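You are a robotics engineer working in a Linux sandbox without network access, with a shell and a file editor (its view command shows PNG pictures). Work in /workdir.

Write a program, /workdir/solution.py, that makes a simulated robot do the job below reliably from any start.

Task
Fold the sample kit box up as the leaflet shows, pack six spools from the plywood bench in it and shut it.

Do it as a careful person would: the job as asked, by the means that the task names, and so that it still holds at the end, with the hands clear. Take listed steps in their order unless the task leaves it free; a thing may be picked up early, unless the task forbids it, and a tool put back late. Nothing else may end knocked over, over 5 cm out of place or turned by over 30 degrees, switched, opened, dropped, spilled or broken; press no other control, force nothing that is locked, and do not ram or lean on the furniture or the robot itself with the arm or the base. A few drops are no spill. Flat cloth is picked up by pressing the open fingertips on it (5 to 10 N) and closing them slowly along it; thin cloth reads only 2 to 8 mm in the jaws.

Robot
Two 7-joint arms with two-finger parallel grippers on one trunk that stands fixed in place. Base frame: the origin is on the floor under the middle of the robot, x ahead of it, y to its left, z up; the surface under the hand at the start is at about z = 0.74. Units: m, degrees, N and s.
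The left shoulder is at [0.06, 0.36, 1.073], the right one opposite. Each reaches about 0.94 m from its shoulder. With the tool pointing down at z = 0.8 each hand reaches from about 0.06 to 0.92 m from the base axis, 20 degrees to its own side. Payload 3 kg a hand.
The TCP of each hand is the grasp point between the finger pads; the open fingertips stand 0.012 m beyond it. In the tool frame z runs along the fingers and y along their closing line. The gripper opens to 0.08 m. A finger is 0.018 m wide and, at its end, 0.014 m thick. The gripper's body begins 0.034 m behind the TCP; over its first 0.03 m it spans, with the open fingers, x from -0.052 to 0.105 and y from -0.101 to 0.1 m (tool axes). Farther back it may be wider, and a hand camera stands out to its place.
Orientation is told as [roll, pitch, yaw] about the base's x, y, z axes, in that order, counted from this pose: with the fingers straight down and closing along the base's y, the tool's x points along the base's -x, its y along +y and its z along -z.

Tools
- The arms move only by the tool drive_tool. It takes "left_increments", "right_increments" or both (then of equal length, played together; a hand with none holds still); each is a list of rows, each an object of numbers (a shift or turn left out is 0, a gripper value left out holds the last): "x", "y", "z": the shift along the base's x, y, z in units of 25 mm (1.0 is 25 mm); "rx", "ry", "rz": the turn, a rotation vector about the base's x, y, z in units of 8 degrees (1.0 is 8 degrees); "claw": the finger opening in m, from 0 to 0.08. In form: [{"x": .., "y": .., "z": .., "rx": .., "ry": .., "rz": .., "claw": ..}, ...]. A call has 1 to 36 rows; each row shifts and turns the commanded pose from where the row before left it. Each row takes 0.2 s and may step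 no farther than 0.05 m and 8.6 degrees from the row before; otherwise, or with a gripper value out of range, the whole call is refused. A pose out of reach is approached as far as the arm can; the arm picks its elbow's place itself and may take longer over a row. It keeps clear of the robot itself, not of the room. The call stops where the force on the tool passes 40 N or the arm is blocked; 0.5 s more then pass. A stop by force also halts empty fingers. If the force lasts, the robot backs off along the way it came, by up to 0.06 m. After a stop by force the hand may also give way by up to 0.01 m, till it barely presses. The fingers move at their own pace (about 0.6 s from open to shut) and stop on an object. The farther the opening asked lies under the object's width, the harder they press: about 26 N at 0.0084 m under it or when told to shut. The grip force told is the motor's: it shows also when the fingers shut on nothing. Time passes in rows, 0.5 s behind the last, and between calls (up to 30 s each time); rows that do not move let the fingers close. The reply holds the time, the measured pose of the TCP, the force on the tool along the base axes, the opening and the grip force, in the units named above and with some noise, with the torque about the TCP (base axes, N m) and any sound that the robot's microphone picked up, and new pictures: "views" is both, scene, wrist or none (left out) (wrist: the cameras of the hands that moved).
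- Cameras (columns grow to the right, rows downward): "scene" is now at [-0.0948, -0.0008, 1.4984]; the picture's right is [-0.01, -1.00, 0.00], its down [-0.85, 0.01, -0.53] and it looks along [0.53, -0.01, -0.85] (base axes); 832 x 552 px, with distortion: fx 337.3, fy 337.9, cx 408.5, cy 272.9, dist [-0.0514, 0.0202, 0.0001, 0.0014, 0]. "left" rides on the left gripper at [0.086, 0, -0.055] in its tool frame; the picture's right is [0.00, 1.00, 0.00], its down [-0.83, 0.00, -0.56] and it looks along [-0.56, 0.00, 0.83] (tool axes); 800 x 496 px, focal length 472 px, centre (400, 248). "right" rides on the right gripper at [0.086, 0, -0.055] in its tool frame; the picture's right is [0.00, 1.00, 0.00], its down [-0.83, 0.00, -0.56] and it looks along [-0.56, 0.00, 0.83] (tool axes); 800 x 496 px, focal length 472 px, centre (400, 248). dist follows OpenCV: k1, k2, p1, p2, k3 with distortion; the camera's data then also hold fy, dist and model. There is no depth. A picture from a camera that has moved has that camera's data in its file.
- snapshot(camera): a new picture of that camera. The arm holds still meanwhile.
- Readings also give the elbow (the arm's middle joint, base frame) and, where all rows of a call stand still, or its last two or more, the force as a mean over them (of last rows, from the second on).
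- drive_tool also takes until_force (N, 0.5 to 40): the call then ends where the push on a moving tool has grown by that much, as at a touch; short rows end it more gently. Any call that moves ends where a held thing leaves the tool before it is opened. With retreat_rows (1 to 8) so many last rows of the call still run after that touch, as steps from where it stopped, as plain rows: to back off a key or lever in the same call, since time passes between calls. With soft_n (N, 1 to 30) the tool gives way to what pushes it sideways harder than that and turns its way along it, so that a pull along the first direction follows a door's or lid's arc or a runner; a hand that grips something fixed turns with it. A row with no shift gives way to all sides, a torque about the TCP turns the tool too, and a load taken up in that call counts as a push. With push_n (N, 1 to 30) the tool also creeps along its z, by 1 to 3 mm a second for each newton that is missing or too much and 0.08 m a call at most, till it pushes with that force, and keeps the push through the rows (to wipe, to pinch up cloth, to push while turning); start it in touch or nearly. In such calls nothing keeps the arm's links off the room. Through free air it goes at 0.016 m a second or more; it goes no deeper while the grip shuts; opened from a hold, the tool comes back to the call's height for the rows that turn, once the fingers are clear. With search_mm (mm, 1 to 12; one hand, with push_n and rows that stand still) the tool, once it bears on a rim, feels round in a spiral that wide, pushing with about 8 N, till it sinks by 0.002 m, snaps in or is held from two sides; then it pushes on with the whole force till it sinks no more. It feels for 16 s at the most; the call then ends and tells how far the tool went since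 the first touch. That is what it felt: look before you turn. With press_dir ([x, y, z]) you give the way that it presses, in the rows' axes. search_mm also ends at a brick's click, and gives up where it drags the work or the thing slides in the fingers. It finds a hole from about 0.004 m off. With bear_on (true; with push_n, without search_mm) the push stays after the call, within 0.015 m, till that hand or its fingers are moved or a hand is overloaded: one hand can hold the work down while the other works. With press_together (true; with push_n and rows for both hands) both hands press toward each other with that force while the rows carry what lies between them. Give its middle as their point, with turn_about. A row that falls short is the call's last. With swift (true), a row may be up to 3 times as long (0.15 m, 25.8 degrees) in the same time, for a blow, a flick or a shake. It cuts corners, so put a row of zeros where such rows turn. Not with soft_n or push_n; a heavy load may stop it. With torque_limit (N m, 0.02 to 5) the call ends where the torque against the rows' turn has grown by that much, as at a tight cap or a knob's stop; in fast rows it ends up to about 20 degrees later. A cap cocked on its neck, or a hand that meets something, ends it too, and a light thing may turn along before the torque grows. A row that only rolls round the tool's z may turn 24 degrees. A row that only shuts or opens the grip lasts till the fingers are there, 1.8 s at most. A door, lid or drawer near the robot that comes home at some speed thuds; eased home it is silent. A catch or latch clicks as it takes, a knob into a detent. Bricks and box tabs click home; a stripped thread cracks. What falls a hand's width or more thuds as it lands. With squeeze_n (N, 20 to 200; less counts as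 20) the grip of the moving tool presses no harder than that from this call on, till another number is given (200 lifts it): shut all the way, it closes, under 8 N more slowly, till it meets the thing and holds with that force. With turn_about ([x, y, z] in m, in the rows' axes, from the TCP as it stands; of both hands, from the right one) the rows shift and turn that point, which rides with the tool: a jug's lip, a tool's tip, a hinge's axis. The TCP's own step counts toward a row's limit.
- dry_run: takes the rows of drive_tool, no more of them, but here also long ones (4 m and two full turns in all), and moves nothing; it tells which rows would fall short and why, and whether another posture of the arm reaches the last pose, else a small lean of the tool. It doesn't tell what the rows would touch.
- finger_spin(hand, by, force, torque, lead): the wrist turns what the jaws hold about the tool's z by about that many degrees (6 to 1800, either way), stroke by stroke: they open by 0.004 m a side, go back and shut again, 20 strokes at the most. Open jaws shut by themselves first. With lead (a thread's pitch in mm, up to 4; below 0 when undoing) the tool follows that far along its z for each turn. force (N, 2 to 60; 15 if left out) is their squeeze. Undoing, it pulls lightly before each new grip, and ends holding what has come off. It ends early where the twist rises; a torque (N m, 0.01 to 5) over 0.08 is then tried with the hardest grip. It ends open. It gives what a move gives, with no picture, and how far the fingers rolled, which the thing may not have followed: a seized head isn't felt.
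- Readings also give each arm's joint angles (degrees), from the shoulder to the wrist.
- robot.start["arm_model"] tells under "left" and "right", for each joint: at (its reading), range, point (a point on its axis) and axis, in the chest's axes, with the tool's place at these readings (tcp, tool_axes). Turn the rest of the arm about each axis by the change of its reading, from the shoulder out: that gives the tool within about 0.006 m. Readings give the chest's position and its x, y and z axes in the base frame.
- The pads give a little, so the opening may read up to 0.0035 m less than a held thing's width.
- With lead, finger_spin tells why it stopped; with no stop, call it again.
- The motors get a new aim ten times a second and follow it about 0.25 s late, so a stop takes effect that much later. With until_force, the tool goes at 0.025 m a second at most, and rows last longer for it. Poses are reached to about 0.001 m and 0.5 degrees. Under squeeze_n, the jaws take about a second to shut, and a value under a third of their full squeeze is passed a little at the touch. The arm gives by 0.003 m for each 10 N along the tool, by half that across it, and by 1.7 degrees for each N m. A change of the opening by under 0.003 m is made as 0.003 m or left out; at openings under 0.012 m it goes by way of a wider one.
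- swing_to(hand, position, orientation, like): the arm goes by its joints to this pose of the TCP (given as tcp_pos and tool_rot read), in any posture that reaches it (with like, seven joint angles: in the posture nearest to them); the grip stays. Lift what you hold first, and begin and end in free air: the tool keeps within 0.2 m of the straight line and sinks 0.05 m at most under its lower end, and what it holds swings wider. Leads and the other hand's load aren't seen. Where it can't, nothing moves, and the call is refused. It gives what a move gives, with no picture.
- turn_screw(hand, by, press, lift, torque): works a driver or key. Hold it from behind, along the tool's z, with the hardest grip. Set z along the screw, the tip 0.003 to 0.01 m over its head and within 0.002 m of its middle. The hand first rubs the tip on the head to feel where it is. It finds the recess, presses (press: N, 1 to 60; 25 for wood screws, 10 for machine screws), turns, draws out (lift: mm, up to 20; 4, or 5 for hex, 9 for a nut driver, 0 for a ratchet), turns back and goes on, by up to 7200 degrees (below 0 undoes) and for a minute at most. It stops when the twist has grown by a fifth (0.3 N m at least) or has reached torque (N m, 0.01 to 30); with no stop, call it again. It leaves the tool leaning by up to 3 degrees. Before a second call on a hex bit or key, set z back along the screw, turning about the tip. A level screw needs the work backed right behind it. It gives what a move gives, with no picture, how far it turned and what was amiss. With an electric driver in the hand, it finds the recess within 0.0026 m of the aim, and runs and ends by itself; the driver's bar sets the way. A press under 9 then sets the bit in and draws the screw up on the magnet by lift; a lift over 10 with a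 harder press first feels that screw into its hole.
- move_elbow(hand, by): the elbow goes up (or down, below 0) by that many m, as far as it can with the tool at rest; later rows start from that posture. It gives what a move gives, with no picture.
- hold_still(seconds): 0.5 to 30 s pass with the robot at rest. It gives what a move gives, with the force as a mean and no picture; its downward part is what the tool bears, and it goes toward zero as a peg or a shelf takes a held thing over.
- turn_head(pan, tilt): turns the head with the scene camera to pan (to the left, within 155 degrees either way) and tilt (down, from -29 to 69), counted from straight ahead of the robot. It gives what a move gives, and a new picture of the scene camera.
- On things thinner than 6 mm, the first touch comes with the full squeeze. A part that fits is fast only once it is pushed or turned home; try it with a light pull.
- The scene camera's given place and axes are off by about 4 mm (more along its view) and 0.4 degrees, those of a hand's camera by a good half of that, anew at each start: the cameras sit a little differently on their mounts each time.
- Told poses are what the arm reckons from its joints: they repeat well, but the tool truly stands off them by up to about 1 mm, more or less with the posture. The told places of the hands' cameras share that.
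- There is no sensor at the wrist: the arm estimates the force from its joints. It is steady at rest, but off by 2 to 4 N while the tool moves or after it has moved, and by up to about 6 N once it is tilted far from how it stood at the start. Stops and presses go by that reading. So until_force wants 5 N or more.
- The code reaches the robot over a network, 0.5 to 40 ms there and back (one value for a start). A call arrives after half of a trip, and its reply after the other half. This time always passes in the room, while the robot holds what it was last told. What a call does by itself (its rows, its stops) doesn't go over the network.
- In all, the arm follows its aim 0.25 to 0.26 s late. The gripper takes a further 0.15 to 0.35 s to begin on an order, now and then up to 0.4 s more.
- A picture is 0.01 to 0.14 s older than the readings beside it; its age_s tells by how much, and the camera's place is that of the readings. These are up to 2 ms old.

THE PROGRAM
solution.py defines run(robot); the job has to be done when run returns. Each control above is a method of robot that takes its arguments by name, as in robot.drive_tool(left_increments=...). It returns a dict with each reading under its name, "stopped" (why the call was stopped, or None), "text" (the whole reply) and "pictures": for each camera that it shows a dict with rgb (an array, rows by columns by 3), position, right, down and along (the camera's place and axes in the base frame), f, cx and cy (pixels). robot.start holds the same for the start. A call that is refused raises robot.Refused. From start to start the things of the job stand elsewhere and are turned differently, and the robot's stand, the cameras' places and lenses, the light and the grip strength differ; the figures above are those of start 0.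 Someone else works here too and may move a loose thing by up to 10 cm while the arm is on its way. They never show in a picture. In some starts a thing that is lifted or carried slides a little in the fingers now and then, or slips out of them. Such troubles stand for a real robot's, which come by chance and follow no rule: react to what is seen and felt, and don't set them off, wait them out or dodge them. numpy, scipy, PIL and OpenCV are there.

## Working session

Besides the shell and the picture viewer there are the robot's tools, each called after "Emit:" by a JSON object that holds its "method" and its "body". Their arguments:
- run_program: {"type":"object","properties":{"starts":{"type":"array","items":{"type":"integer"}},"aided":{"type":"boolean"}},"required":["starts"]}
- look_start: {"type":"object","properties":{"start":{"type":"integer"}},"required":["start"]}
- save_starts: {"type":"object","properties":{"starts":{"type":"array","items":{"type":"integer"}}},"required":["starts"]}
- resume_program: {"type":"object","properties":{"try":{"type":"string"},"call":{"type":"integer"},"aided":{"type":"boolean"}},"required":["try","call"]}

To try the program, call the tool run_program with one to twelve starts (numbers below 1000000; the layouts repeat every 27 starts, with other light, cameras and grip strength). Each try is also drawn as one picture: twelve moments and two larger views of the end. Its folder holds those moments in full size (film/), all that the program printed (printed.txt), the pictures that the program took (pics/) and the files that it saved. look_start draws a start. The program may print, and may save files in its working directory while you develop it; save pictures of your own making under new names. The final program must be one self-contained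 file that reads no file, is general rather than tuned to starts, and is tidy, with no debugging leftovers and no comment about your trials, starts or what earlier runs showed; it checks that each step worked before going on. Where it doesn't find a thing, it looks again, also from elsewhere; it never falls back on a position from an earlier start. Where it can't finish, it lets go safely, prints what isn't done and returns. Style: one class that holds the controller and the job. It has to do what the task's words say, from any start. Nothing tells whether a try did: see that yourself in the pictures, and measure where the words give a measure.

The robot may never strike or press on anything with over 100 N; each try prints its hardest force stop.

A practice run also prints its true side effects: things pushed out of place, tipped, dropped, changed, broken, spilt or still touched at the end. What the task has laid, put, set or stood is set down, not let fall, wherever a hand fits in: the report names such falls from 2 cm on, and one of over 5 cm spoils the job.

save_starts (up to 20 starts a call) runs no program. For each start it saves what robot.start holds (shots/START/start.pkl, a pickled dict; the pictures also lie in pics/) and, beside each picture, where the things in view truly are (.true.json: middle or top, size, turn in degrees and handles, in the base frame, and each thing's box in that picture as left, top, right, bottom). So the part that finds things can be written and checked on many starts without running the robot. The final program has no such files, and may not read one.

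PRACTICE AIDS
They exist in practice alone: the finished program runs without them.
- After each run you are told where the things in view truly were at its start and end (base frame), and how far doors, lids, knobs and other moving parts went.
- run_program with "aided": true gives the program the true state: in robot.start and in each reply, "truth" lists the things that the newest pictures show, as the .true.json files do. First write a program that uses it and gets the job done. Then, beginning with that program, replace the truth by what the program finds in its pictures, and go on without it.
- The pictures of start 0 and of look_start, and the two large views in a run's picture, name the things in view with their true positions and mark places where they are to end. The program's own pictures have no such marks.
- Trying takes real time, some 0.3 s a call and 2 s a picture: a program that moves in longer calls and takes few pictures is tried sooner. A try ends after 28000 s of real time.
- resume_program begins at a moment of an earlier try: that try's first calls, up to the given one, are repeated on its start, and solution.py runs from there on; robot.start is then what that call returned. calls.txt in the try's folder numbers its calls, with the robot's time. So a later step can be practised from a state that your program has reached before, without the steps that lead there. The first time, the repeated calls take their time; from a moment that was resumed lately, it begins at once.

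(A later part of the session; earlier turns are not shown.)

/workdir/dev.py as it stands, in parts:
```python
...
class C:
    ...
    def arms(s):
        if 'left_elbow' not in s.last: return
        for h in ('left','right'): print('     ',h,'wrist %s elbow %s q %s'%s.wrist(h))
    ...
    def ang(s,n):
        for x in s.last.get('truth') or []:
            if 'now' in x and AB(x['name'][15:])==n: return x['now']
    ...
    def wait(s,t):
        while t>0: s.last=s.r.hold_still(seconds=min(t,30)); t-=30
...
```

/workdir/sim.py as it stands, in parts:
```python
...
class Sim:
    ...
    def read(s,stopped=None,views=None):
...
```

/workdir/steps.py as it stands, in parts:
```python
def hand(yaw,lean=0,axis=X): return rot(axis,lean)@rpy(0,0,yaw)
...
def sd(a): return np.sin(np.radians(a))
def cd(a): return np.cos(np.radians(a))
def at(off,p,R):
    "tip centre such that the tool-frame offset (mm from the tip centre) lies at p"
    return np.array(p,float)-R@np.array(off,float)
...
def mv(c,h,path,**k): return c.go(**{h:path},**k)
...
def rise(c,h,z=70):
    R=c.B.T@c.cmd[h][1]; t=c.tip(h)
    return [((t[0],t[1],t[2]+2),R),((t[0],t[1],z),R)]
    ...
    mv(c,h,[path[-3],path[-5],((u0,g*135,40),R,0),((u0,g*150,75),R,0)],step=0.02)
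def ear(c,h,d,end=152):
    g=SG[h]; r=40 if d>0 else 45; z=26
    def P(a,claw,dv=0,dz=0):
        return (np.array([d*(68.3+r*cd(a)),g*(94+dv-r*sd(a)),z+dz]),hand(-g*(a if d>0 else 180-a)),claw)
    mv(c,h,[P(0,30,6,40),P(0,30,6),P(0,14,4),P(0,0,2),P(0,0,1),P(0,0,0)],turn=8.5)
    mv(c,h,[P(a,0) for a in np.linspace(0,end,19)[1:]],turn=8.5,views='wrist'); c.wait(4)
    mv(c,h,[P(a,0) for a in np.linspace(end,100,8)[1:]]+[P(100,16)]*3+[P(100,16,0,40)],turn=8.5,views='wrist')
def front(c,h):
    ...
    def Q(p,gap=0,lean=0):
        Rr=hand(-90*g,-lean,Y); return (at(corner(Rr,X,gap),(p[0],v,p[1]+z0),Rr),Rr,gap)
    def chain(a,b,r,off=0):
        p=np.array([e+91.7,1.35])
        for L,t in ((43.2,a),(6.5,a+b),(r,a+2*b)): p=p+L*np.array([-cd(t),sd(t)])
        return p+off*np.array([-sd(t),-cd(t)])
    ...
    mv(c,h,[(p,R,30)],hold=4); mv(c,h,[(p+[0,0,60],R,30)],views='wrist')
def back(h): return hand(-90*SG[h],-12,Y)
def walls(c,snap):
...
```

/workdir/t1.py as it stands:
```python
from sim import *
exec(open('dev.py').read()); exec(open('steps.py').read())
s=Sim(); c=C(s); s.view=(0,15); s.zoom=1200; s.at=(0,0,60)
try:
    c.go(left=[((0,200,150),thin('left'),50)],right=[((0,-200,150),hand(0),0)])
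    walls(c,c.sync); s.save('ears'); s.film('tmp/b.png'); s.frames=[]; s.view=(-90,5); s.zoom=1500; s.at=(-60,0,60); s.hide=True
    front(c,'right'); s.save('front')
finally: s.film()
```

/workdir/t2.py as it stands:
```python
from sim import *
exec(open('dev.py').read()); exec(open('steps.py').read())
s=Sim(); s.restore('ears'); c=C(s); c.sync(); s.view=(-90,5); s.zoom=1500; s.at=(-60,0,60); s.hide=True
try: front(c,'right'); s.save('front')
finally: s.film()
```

View /workdir/tmp/a.png

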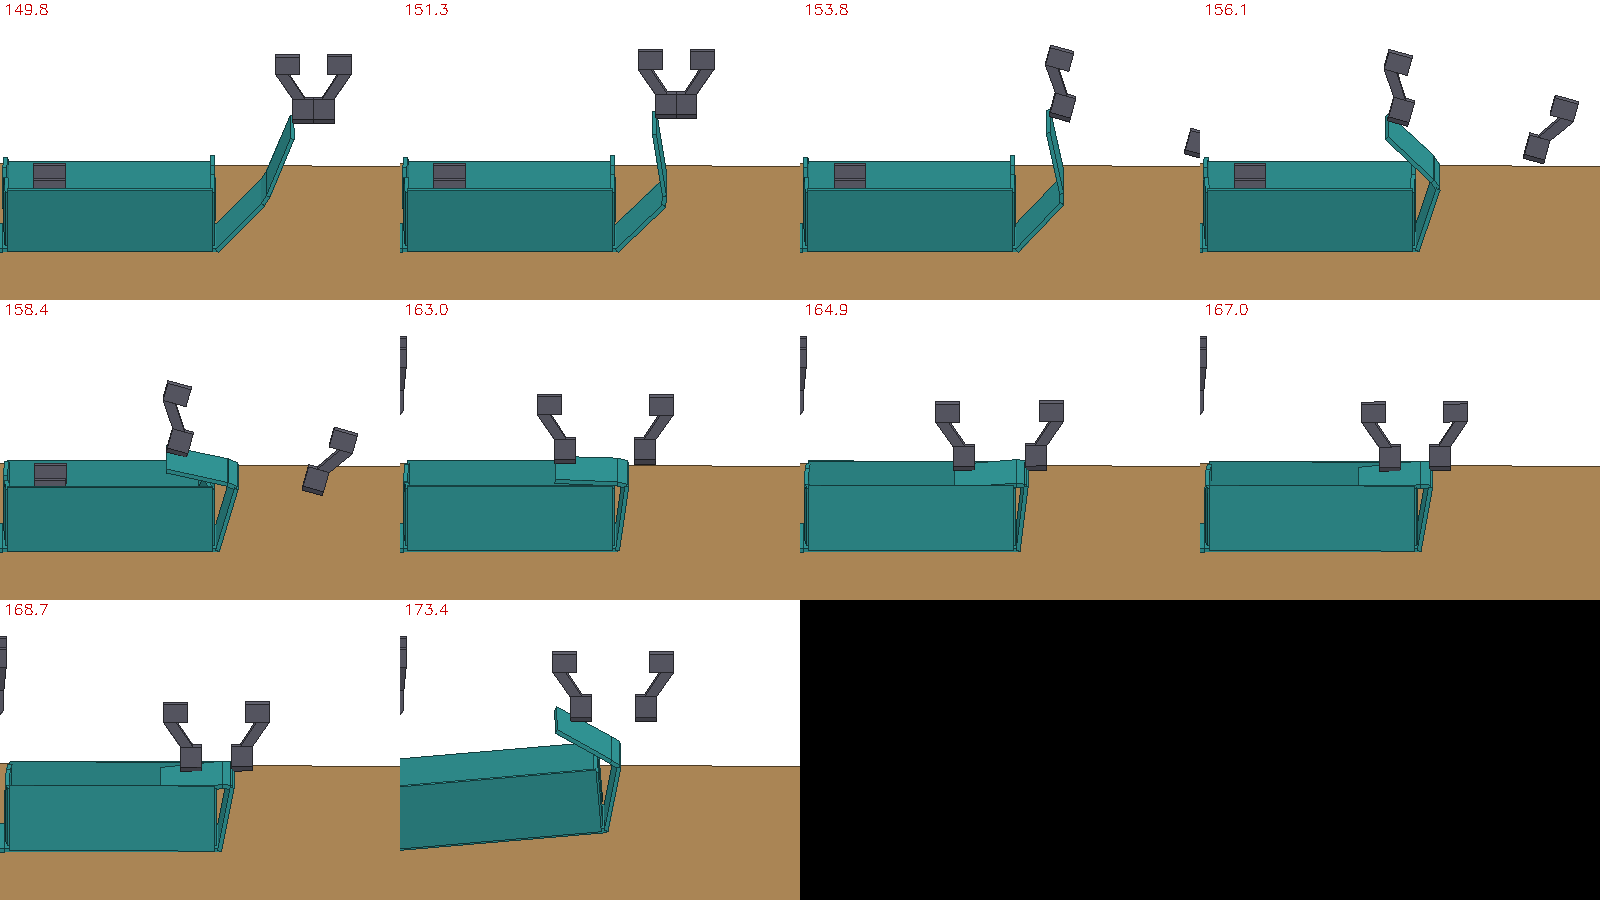

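```bash
cd /workdir && python - <<'EOF'
s=open('steps.py').read()
a=s.index("    def chain(a,b,r,off=0)"); b=s.index("def back(h)")
s=s[:a]+"""    def chain(a,b,b2,r,off=1.35):
        p=np.array([e+91.7,1.35])
        for L,t in ((43.2,a),(6.5,a+b),(r,a+b+b2)): p=p+L*np.array([-cd(t),sd(t)])
        return p+off*np.array([-sd(t),-cd(t)])
    lean=lambda a: np.interp(a,(30,55),(0,15))
    mv(c,h,[Q(chain(a,min(a*0.7,12),min(a*0.6,11),40,0.65),0,lean(a)) for a in list(np.arange(1,15,1.5))+list(range(16,65,3))],step=0.007,views='both')
    if c.ang('FW')<40: raise Abort
    p=chain(76,8,7,24)
    mv(c,h,[Q(chain(a,9,8,r),0,15) for a,r in ((68,37),(71,32),(74,28))]+[Q(p,0,15)],step=0.006,views='both')
    mv(c,h,[Q(p-[2,0],gap,15) for gap in range(8,81,8)],hold=2,views='both')
    mv(c,h,[Q(chain(a,b,10,r),80,15) for a,b,r in ((82,10,24),(88,12,24),(93,16,24))],step=0.005,views='both')
    mv(c,h,[Q(chain(93,b,11,r),80,15) for b,r in ((25,26),(35,28),(45,30),(55,32),(65,34),(75,36),(79,37))],step=0.005,views='both')
    c.arms(); mv(c,o,rise(c,o)+[((80,-g*150,100),H,50)])
    p=chain(93,79,11,37); uf=e+91.7-1.35
    def S(gap,z,back=0,lean=0):
        Rr=hand(-90*g,-lean,Y); return (at((0,np.sign(Rr[0,1])*gap/2,0),(uf+gap-back,v,z+z0),Rr),Rr,gap)
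    mv(c,h,[S(gap,z,gap-x,l) for gap,x,z,l in ((72,30,42,12),(64,33,43,9),(56,36,43,6),(48,39,42,3),(42,41,41,0))],hold=2,step=0.005,views='both')
    mv(c,h,[S(42,25,0)],step=0.003,views='wrist')
    mv(c,h,[S(36,25),S(30,24),S(30,22),S(30,18)],step=0.003,hold=1,views='wrist')
    mv(c,h,[S(24,17),S(18,16),S(13,15)],step=0.003,hold=2,views='wrist')
    p=S(9.2,14)[0]
    mv(c,h,[(p,R,0)],hold=5,views='wrist'); c.wait(2)
    mv(c,h,[(p,R,30)],hold=4); mv(c,h,[(p+[0,0,60],R,30)],views='wrist')
"""+s[b:]
s=s.replace("def ear(c,h,d,end=152)","def ear(c,h,d,end=144)")
open('steps.py','w').write(s)
EOF
time python t1.py | cut -c1-190 | tail -32
```

```text
t137.7 l tip[40. 20. 75.] F[-0.  -0.1  0. ] o80.0 r tip[-145.  -90.   75.] F[-0.  0.  0.] o0.0 
t141.2 l tip[40.  20.   2.5] F[-0.   0.  26.7] o80.0 r tip[-145.   -40.     2.6] F[-0.2 -0.   5.9] o-0.0 
t143.1 r tip[-181.   -40.     0.6] F[-0. -0. -0.] o0.0 
t144.2 r tip[-176.5  -40.     0.6] F[-2.6 -0.1  0. ] o-0.2 
t144.9 r tip[-176.   -40.1    0.7] F[-8.7 -0.6  0.3] o-0.5 
edge -162.85280673331303 -0.1000000000000002
t150.8 r tip[-108.8  -40.1   84.3] F[-4.4 -0.5  4.5] o-0.2 
    BOX [0.3952, -0.0217, 0.7412] -84.03 t0.0, FW=65.0, IN=9.1, TOP=10.3, lbe=83.4, lfe=82.6, ls=74.5, rbe=83.2, rfe=82.8, rs=74.6
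t152.3 r tip[-97.3 -40.1  72.7] F[-2.8 -0.3  7.6] o-0.0 
    BOX [0.3951, -0.0217, 0.7412] -84.04 t0.0, FW=44.9, IN=13.3, TOP=56.1, lbe=83.4, lfe=82.6, ls=74.5, rbe=83.2, rfe=82.8, rs=74.6
t155.2 r tip[-137.8  -40.    62.2] F[-2.8 -0.2  7. ] o79.9 
    BOX [0.395, -0.0217, 0.7412] -84.05 t0.0, FW=44.4, IN=11.9, TOP=55.7, lbe=83.4, lfe=82.6, ls=74.5, rbe=83.2, rfe=82.8, rs=74.6
t157.1 r tip[-108.8  -40.    60. ] F[-2.3 -0.2  5. ] o79.8 
    BOX [0.3949, -0.0218, 0.7412] -84.05 t0.0, FW=63.1, IN=12.5, TOP=61.4, lbe=83.4, lfe=82.6, ls=74.5, rbe=83.2, rfe=82.9, rs=74.7
t160.2 r tip[-77.4 -40.   34.9] F[ 0.  -0.1 11.4] o80.2 
    BOX [0.3948, -0.0218, 0.7412] -84.05 t0.0, FW=87.2, IN=13.0, TOP=81.5, lbe=83.5, lfe=111.8, ls=87.1, rbe=83.2, rfe=112.1, rs=87.1
t162.5 l tip[ 80. 150. 100.] F[ 0.   0.1 -0. ] o50.0 
t165.2 r tip[-53.2 -40.   43.7] F[-3.6 -0.   7.9] o41.4 
    BOX [0.3983, -0.0214, 0.7413] -84.04 t0.0, FW=90.9, IN=10.9, TOP=83.2, lbe=83.5, lfe=103.1, ls=88.5, rbe=83.3, rfe=103.2, rs=88.5
t166.9 r tip[-51.9 -40.   28.5] F[-2.5 -0.  10. ] o41.6 
    BOX [0.3989, -0.0213, 0.7413] -84.04 t0.0, FW=91.3, IN=14.7, TOP=102.6, lbe=83.6, lfe=90.0, ls=91.6, rbe=83.3, rfe=90.1, rs=91.5
t168.8 r tip[-57.1 -40.1  21.3] F[ 1.9 -0.8  9.3] o30.3 
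    BOX [0.3952, -0.0218, 0.7413] -84.06 t0.0, FW=91.1, IN=33.1, TOP=102.6, lbe=83.5, lfe=90.0, ls=91.5, rbe=83.2, rfe=90.1, rs=91.5
t170.7 r tip[-65.3 -40.2  17.8] F[ 3.2 -0.9  8.1] o15.4 
    BOX [0.3951, -0.0219, 0.7413] -84.09 t0.0, FW=88.6, IN=67.0, TOP=99.3, lbe=83.4, lfe=89.4, ls=91.1, rbe=83.2, rfe=89.4, rs=91.1
   click
t172.4 r tip[-67.8 -40.2  17.6] F[ 0.4 -0.8 10.4] o8.0 
    BOX [0.396, -0.0216, 0.7413] -83.93 t0.1, FW=88.6, IN=89.5, TOP=91.9, lbe=83.3, lfe=89.6, ls=89.1, rbe=83.1, rfe=89.5, rs=89.1
t176.2 r tip[-67.9 -40.   13.9] F[-0. -0. -0.] o30.0 
t177.1 r tip[-67.9 -40.   73.9] F[-0.  0.  0.] o30.0 
    BOX [0.3932, -0.022, 0.7413] -84.15 t0.0, FW=87.9, IN=80.5, TOP=83.2, lbe=83.3, lfe=89.3, ls=88.7, rbe=83.1, rfe=89.3, rs=88.7
hits {('left_body', 'right_conn'): 84.6}
real	0m56.793s
user	0m56.371s
sys	0m0.207s
```

```bash
cd /workdir
python - <<'EOF'
s=open('steps.py').read()
a=s.index("    lean=lambda a:"); b=s.index("    mv(c,h,[Q(p-[2,0],gap,15)")
s=s[:a]+"""    mv(c,h,[Q(chain(a,min(a*0.7,12),min(a*0.6,11),40,0.65)) for a in list(np.arange(1,15,1.5))+list(range(16,47,3))],step=0.007,hold=3,views='both')
    if c.ang('FW')<30: raise Abort
    def E(a,b,out=0):
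        t=a+2*b; k=11
        return chain(a,b,b,41.5+out)-k*np.array([-cd(75),sd(75)]) if t<75 else chain(a,b,b,41.5-k)
    mv(c,h,[Q(chain(a,b,b,50),0,l) for a,b,l in ((40,9,0),(32,6,5),(24,3,10))]+[Q(E(16,0,10),0,15)],step=0.02,views='both')
    p=chain(76,8,7,30)
    mv(c,h,[Q(E(a,min(9,(a-15)*0.6),-1.5),0,15) for a in range(16,73,4)]+[Q(p,0,15)],step=0.008,views='both')
"""+s[b:]
s=s.replace("((82,10,24),(88,12,24),(93,16,24))","((82,10,30),(88,12,30),(93,16,30))").replace("((25,26),(35,28),(45,30),(55,32),(65,34),(75,36),(79,37))","((25,31),(35,32),(45,33),(55,34),(65,35),(75,36),(79,37))")
open('steps.py','w').write(s)
EOF
time python t2.py | cut -c1-190 | tail -32
```

```text
t141.3 l tip[40.  20.   2.5] F[-0.   0.  26.7] o80.0 r tip[-145.   -40.     2.6] F[-0.2 -0.   5.9] o-0.0 
t143.2 r tip[-181.   -40.     0.6] F[-0. -0. -0.] o0.0 
t144.3 r tip[-176.5  -40.     0.6] F[-2.6 -0.1  0. ] o-0.2 
t145.0 r tip[-176.   -40.1    0.7] F[-8.7 -0.6  0.3] o-0.5 
edge -162.85528573087734 -0.1000000000000002
t150.3 r tip[-134.7  -40.1   76. ] F[-5.5 -0.5  3. ] o-0.4 
    BOX [0.3952, -0.0217, 0.7412] -84.04 t0.0, FW=47.0, IN=9.2, TOP=10.3, lbe=83.4, lfe=82.9, ls=75.8, rbe=83.2, rfe=83.1, rs=76.0
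t152.2 r tip[-179.5  -40.    13.6] F[-0.1 -0.  -0. ] o0.0 
    BOX [0.3949, -0.0217, 0.7413] -84.08 t0.0, FW=18.5, lbe=83.4, lfe=83.0, ls=75.8, rbe=83.2, rfe=83.2, rs=76.0
t156.9 r tip[-97.3 -39.7  75.1] F[-3.   1.6 -2.5] o-0.2 
    BOX [0.3948, -0.0215, 0.7413] -84.13 t0.1, FW=76.8, IN=5.4, TOP=6.5, lbe=83.5, lfe=85.3, ls=75.6, rbe=83.3, rfe=85.3, rs=75.4
t159.8 r tip[-137.8  -39.8   65.5] F[-2.8  1.  -0.5] o79.5 
    BOX [0.3948, -0.0215, 0.7413] -84.15 t0.0, FW=75.7, IN=4.9, TOP=5.9, lbe=83.5, lfe=85.0, ls=75.5, rbe=83.3, rfe=84.9, rs=75.2
t161.7 r tip[-106.5  -39.8   64.3] F[-4.9  0.8  2.3] o79.3 
    BOX [0.3949, -0.0215, 0.7413] -84.13 t0.0, FW=94.4, IN=9.0, TOP=11.0, lbe=83.4, lfe=105.4, ls=75.4, rbe=83.2, rfe=105.2, rs=75.1
t164.8 r tip[-78.  -39.9  39.4] F[-3.6  0.5 24. ] o80.2 
    BOX [0.3949, -0.0215, 0.7412] -84.16 t0.0, FW=105.4, IN=14.9, TOP=44.3, lbe=83.2, lfe=136.7, ls=73.2, rbe=83.0, rfe=136.6, rs=73.2
t167.1 l tip[ 80. 150. 100.] F[ 0.   0.1 -0. ] o50.0 
t169.8 r tip[-54.8 -40.   50.1] F[-12.8   0.2  25.7] o40.0 
    BOX [0.3991, -0.0212, 0.7412] -84.18 t0.0, FW=105.4, IN=20.1, TOP=46.6, lbe=83.5, lfe=140.4, ls=76.3, rbe=83.3, rfe=140.2, rs=76.5
t171.5 r tip[-53.9 -40.   46.6] F[-14.6  -0.1  61.1] o40.1 
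    BOX [0.3996, -0.0212, 0.7411] -84.19 t0.1, FW=105.9, IN=29.4, TOP=41.8, lbe=83.6, lfe=140.8, ls=76.5, rbe=83.5, rfe=141.4, rs=76.8
t173.4 r tip[-54.1 -40.   46.2] F[14.5  0.1 79.2] o33.0 
    BOX [0.3985, -0.0213, 0.7411] -84.21 t0.2, FW=102.0, IN=21.5, TOP=54.3, lbe=83.7, lfe=143.9, ls=78.5, rbe=83.5, rfe=144.2, rs=78.5
t175.3 r tip[-66.9 -39.1  43.5] F[-4.9  3.2 80.2] o21.3 
    BOX [0.3971, -0.0209, 0.7411] -84.47 t0.2, FW=78.5, IN=8.3, TOP=96.1, lbe=83.6, lfe=142.1, ls=92.6, rbe=83.4, rfe=145.0, rs=92.8
t177.0 r tip[-70.  -39.5  43.8] F[-10.9   2.2  83.8] o13.4 
    BOX [0.3962, -0.0211, 0.7411] -84.21 t0.2, FW=71.1, IN=11.0, TOP=98.0, lbe=83.5, lfe=107.2, ls=90.1, rbe=83.4, rfe=109.9, rs=90.1
t180.8 r tip[-68.8 -39.9  43.8] F[-4.5  0.6 83.6] o16.1 
t181.7 r tip[-68.1 -40.   74. ] F[-0.8  0.1  0.2] o29.9 
    BOX [0.4022, -0.0204, 0.7422] -84.02 t0.6, BW=0.6, FW=72.8, IN=11.3, TOP=59.7, lbe=83.5, lfe=86.3, ls=76.6, rbe=83.4, rfe=87.0, rs=76.5
hits {('FLAP', 'leaflet'): 181.1}
real	0m21.601s
user	0m21.469s
sys	0m0.172s
```

```bash
cd /workdir && python - <<'EOF'
s=open('steps.py').read()
a=s.index("    def E(a,b,out=0):"); b=s.index("    mv(c,h,[S(42,25,0)]")
s=s[:a]+"""    def E(a,b,b2,out=0):
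        k=12
        return chain(a,b,b2,41.5+out)-[0,k] if a+b+b2<90 else chain(a,b,b2,41.5-k)
    mv(c,h,[Q(chain(a,b,b,50)) for a,b in ((40,9),(32,6),(24,3))]+[Q(E(17,0,0,10))],step=0.02,views='both')
    mv(c,h,[Q(E(a,b,b,-2)) for a,b in ((17,0),(19,3),(21,6),(24,9),(28,11),(32,11),(36,11))]+[Q(E(38,b,12,-2)) for b in range(16,61,5)],step=0.008,views='both')
    p=chain(55,56,11,29)
    mv(c,h,[Q(chain(46,58,12,29)),Q(p)]+[Q(p-[2,0],gap,gap/10) for gap in range(8,81,8)],hold=2,views='both')
    mv(c,h,[Q(chain(a,52,10,29),80,8) for a in (62,70,78)],step=0.006,views='both')
    mv(c,h,[Q(chain(a,b,11,r),80,8) for a,b,r in ((85,54,29),(90,60,29),(90,70,30),(90,79,31))],step=0.005,views='both')
    c.arms(); mv(c,o,rise(c,o)+[((80,-g*150,100),H,50)])
    uf=e+91.7-1.35
    def S(gap,z,back=0,lean=0):
        Rr=hand(-90*g,-lean,Y); return (at((0,np.sign(Rr[0,1])*gap/2,0),(uf+gap-back,v,z+z0),Rr),Rr,gap)
    mv(c,h,[S(gap,z,gap-x,l) for gap,x,z,l in ((72,26,43,7),(64,30,43,6),(56,34,43,4),(48,38,42,2),(42,41,41,0))],hold=2,step=0.005,views='both')
"""+s[b:]
open('steps.py','w').write(s)
EOF
sed -i "s/s=Sim(); s.restore/s=Sim(mu=float(sys.argv[1]),muf=float(sys.argv[2])); s.restore/" t2.py
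(python t2.py 0.5 1 | cut -c1-150 | grep -v '^t' | cut -c38- > tmp/o1.txt &  python t2.py 0.8 1 | cut -c1-150 | grep -v '^t' | cut -c38- > tmp/o2.txt; wait); cat tmp/o1.txt tmp/o2.txt
```

```text
0000002
.04 t0.0, FW=47.0, IN=9.2, TOP=10.3, lbe=83.4, lfe=82.9, ls=75.8, rbe=83.2, rfe=83.1, rs=76.0
.07 t0.0, FW=18.6, lbe=83.4, lfe=83.0, ls=75.8, rbe=83.2, rfe=83.1, rs=76.0
.02 t0.0, FW=52.9, IN=12.6, TOP=24.3, lbe=83.3, lfe=83.0, ls=75.8, rbe=83.1, rfe=83.2, rs=76.0
.05 t0.0, FW=75.2, IN=4.3, TOP=12.8, lbe=83.3, lfe=84.8, ls=75.3, rbe=83.1, rfe=84.8, rs=75.3
.05 t0.0, FW=94.7, IN=6.8, TOP=17.2, lbe=83.3, lfe=106.2, ls=75.3, rbe=83.0, rfe=106.2, rs=75.3
.04 t0.0, FW=106.7, IN=14.6, TOP=38.4, lbe=83.3, lfe=136.4, ls=69.8, rbe=83.0, rfe=136.4, rs=69.4
.94 t0.0, BW=1.7, FLAP=-6.2, FW=109.8, IN=24.6, LID=-0.5, TOP=32.5, lbe=83.8, lfe=141.5, ls=73.2, rbe=83.5, rfe=1
.92 t0.1, BW=2.5, FLAP=-8.9, FW=111.8, IN=24.0, LID=-0.9, TOP=35.6, lbe=84.0, lfe=147.8, ls=75.0, rbe=83.8, rfe=1
.93 t0.1, FW=106.1, IN=21.5, TOP=49.0, lbe=84.0, lfe=149.6, ls=76.2, rbe=83.7, rfe=149.8, rs=76.3
.95 t0.2, FW=80.0, IN=-2.2, TOP=101.8, lbe=84.0, lfe=152.6, ls=89.0, rbe=83.7, rfe=153.0, rs=89.0
.99 t0.2, FW=71.8, IN=5.5, TOP=100.8, lbe=83.9, lfe=140.5, ls=87.7, rbe=83.6, rfe=139.2, rs=87.8
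98 t0.3, FW=73.6, IN=8.0, TOP=61.4, lbe=84.0, lfe=89.7, ls=76.7, rbe=83.7, rfe=89.8, rs=76.6
56.4, ('FLAP', 'leaflet'): 167.0}
0000002
.05 t0.0, FW=47.0, IN=9.2, TOP=10.3, lbe=83.4, lfe=82.9, ls=75.9, rbe=83.2, rfe=83.1, rs=76.0
.08 t0.0, FW=18.6, lbe=83.4, lfe=83.0, ls=75.8, rbe=83.2, rfe=83.2, rs=76.0
.01 t0.0, FW=52.9, IN=12.5, TOP=24.4, lbe=83.3, lfe=83.1, ls=75.8, rbe=83.1, rfe=83.2, rs=75.9
.01 t0.0, FW=75.2, IN=4.2, TOP=12.8, lbe=83.3, lfe=84.7, ls=75.2, rbe=83.1, rfe=84.7, rs=75.2
.98 t0.0, FW=94.5, IN=6.8, TOP=17.2, lbe=83.2, lfe=105.4, ls=75.2, rbe=83.0, rfe=105.5, rs=75.2
.98 t0.0, FW=107.1, IN=23.1, TOP=30.1, lbe=83.1, lfe=133.3, ls=70.4, rbe=82.7, rfe=133.3, rs=70.4
.86 t0.0, FLAP=-1.1, FW=111.9, IN=30.6, TOP=23.9, lbe=83.5, lfe=142.4, ls=71.8, rbe=83.2, rfe=142.6, rs=71.9
.83 t0.1, FLAP=-2.1, FW=113.0, IN=29.7, TOP=27.8, lbe=83.8, lfe=146.5, ls=73.6, rbe=83.5, rfe=146.3, rs=73.4
81 t0.1, FW=108.5, IN=30.2, TOP=37.6, lbe=83.8, lfe=148.6, ls=75.0, rbe=83.5, rfe=148.6, rs=74.8
.83 t0.2, FW=97.0, IN=8.1, TOP=72.7, lbe=83.6, lfe=151.9, ls=77.2, rbe=83.2, rfe=152.9, rs=77.6
.83 t0.2, FW=84.8, IN=5.6, TOP=87.4, lbe=83.4, lfe=151.2, ls=76.8, rbe=82.9, rfe=152.0, rs=77.0
.42 t0.4, FW=75.3, IN=12.7, TOP=55.3, lbe=83.4, lfe=94.1, ls=76.2, rbe=83.0, rfe=94.3, rs=76.2
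56.4, ('FLAP', 'leaflet'): 167.4}
```

```bash
cd /workdir
python - <<'EOF'
s=open('steps.py').read()
a=s.index("    mv(c,h,[Q(chain(a,min(a*0.7,12)"); b=s.index("    c.arms(); mv(c,o,rise")
s=s[:a]+"""    mv(c,h,[Q(chain(a,min(a*0.7,12),min(a*0.6,11),40,0.65)) for a in list(np.arange(1,15,1.5))+list(range(16,57,3))],step=0.007,hold=3,views='both')
    if c.ang('FW')<30: raise Abort
    def O(p,gap=56): return (np.array([p[0]+gap/2,v,p[1]+z0]),R,gap)
    def E(a,b,out=0): return chain(a,b,b,41.5+out)-[0,14]
    p=chain(55,12,11,40,0.65)
    mv(c,h,[Q(p+[-8,2]),Q(p+[-20,2],56),O(E(23,0,9)+[0,30]),O(E(23,0,9))],step=0.02,views='both')
    mv(c,h,[O(E(a,b,-1.5)) for a,b in ((23,0),(25,3),(28,6),(32,8),(37,8),(42,7),(47,6))],step=0.007,views='both')
    def G(a,t,gap=0,b=11): return (np.insert(chain(a,b,t-a-b,23,0)+[0,z0],1,v),hand(-90*g,t-90,Y),gap)
    mv(c,h,[G(50,90,40)[:2]+(gap,) for gap in (44,30,16,0)],hold=4,views='both')
    mv(c,h,[G(a,t) for a,t in ((44,92),(36,95),(28,98),(20,101),(12,104),(4,107))],step=0.005,views='both'); c.wait(3)
    mv(c,h,[G(a,t) for a,t in ((10,102),(18,96),(26,90))]+[G(26,90,20)]*3,step=0.01,views='both')
    p=chain(25,2,52,27)
    mv(c,h,[(G(26,90)[0]+[0,0,28],R,20),Q(p+[-12,30],80),Q(p+[-12,0],80)],step=0.02,views='both')
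    mv(c,h,[Q(chain(a,b,b2,28),80,l) for a,b,b2,l in ((26,3,55,0),(32,6,64,0),(40,8,70,0),(50,8,72,2),(60,8,73,4),(70,8,73,6),(80,9,74,8),(88,10,75,8),(92,11,77,8))],step=0.007,views='both')
"""+s[b:]
s=s.replace("((72,26,43,7),(64,30,43,6),(56,34,43,4),(48,38,42,2),(42,41,41,0))","((72,18,49,7),(64,23,49,6),(56,28,49,6),(48,32,48,6),(40,35,47,6),(37,36,42,6))")
s=s.replace("mv(c,h,[S(42,25,0)],step=0.003","mv(c,h,[S(37,34,1,3),S(37,25,0)],step=0.003").replace("[S(36,25),S(30,24),","[S(30,24),")
open('steps.py','w').write(s)
EOF
(python t2.py 0.5 1 | cut -c1-160 | sed 's/BOX.*t0...,//' > tmp/o1.txt; cp tmp/a.png tmp/a1.png) &  (sleep 2; python t2.py 0.9 0.7 | cut -c1-150 | grep -v '^t' | cut -c38- > tmp/o2.txt); wait; tail -n +6 tmp/o1.txt; cat tmp/o2.txt
```

```text
edge -162.85528573087734 -0.1000000000000002
t150.9 r tip[-122.4  -40.1   82.9] F[-4.9 -0.4  3.7] o-0.3 
    BOX [0.3952, -0.0217, 0.7412] -84.04 t0.0, FW=56.1, IN=9.1, TOP=10.2, lbe=83.4, lfe=82.9, ls=75.8, rbe=83.2, rfe=83.1, rs=76.0
t153.0 r tip[-135.9  -40.    25.2] F[ 0. -0. -0.] o56.0 
    BOX [0.3949, -0.0218, 0.7413] -84.07 t0.0, FW=24.0, lbe=83.4, lfe=83.0, ls=75.8, rbe=83.2, rfe=83.2, rs=76.0
t155.9 r tip[-99.4 -39.7  56.8] F[-5.4  1.3 -2.4] o56.5 
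    BOX [0.395, -0.0215, 0.7413] -84.11 t0.0, FW=47.0, IN=5.0, TOP=5.8, lbe=83.4, lfe=83.0, ls=75.7, rbe=83.2, rfe=83.8, rs=75.0
t158.0 r tip[-102.2  -39.8   63.7] F[-1.   0.7  1.8] o4.1 
    BOX [0.3949, -0.0215, 0.7413] -84.13 t0.0, FW=55.2, IN=13.4, TOP=13.6, lbe=83.4, lfe=83.0, ls=75.7, rbe=83.2, rfe=83.9, rs=75.0
t160.7 r tip[-116.1  -39.3   35.6] F[-16.4   0.9  21.7] o3.9 
    BOX [0.3965, -0.0203, 0.7412] -83.91 t0.1, FW=13.7, IN=67.1, TOP=14.4, lbe=83.5, lfe=82.8, ls=75.5, rbe=83.3, rfe=83.7, rs=75.4
t165.7 r tip[-115.4  -39.9   47.2] F[-0.9  0.3  0.2] o20.2 
    BOX [0.3953, -0.0219, 0.7413] -83.97 t0.0, FW=31.5, IN=38.4, TOP=3.0, lbe=83.4, lfe=82.9, ls=75.4, rbe=83.2, rfe=83.8, rs=75.3
t167.8 r tip[-189.3  -40.    50.3] F[-4.  -0.1  4.5] o79.3 
    BOX [0.3948, -0.0221, 0.7412] -83.98 t0.0, FW=12.8, IN=46.6, TOP=4.9, lbe=83.4, lfe=82.9, ls=75.4, rbe=83.2, rfe=83.8, rs=75.3
t171.9 r tip[-94.  -40.   48.3] F[-2.3  0.1 10.2] o79.9 
    BOX [0.3949, -0.0222, 0.7412] -83.97 t0.0, FW=71.5, IN=79.3, TOP=20.6, lbe=83.4, lfe=93.3, ls=75.3, rbe=83.1, rfe=93.8, rs=75.2
t174.2 l tip[ 80. 150. 100.] F[ 0.   0.1 -0. ] o50.0 
t177.3 r tip[-55.4 -40.   43.1] F[-2.7  0.   8.8] o36.7 
    BOX [0.395, -0.0223, 0.7413] -83.98 t0.0, FW=91.7, IN=80.4, TOP=20.1, lbe=83.4, lfe=93.9, ls=78.4, rbe=83.1, rfe=95.1, rs=79.0
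t179.0 r tip[-54.9 -40.   32.7] F[-5.2 -0.1 21.8] o36.2 
    BOX [0.3953, -0.0223, 0.7412] -83.98 t0.1, FW=91.7, IN=98.6, TOP=21.5, lbe=83.4, lfe=92.8, ls=78.4, rbe=83.1, rfe=92.8, rs=78.8
t180.7 r tip[-57.3 -40.1  25.6] F[ 0.2 -0.5 21.7] o30.1 
    BOX [0.3954, -0.0223, 0.7413] -83.89 t0.1, FW=90.4, IN=112.1, TOP=23.0, lbe=83.4, lfe=90.1, ls=78.2, rbe=83.2, rfe=90.3, rs=78.8
t182.6 r tip[-64.5 -39.7  20.5] F[ 7.   1.3 15.8] o20.3 
    BOX [0.3926, -0.0223, 0.7413] -84.02 t0.1, FW=89.6, IN=133.0, TOP=18.6, lbe=83.3, lfe=89.1, ls=78.7, rbe=82.8, rfe=88.9, rs=78.4
t184.3 r tip[-68.8 -39.8  18.1] F[-5.1  1.1 11.7] o8.2 
    BOX [0.3941, -0.0221, 0.7413] -84.01 t0.1, FW=89.7, IN=150.1, TOP=22.8, lbe=82.1, lfe=89.5, ls=78.9, rbe=82.1, rfe=89.3, rs=78.3
   click
t188.1 r tip[-67.3 -40.   16.9] F[ 2.6 -0.2  8.3] o30.4 
t189.0 r tip[-67.9 -40.   73.9] F[-0.  0.  0.] o30.0 
    BOX [0.3831, -0.0245, 0.7414] -84.03 t0.0, FW=86.9, IN=83.8, TOP=53.8, lbe=82.6, lfe=88.7, ls=83.3, rbe=82.7, rfe=88.4, rs=81.6
hits {('left_wrist', 'right_body'): 155.3}
000002
.1 t0.0, lbe=83.4, lfe=83.0, ls=75.9, rbe=83.2, rfe=83.2, rs=75.9
Traceback (most recent call last):
  File "/workdir/t2.py", line 4, in <module>
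    try: front(c,'right'); s.save('front')
         ~~~~~^^^^^^^^^^^
  File "<string>", line 63, in front
Abort
```

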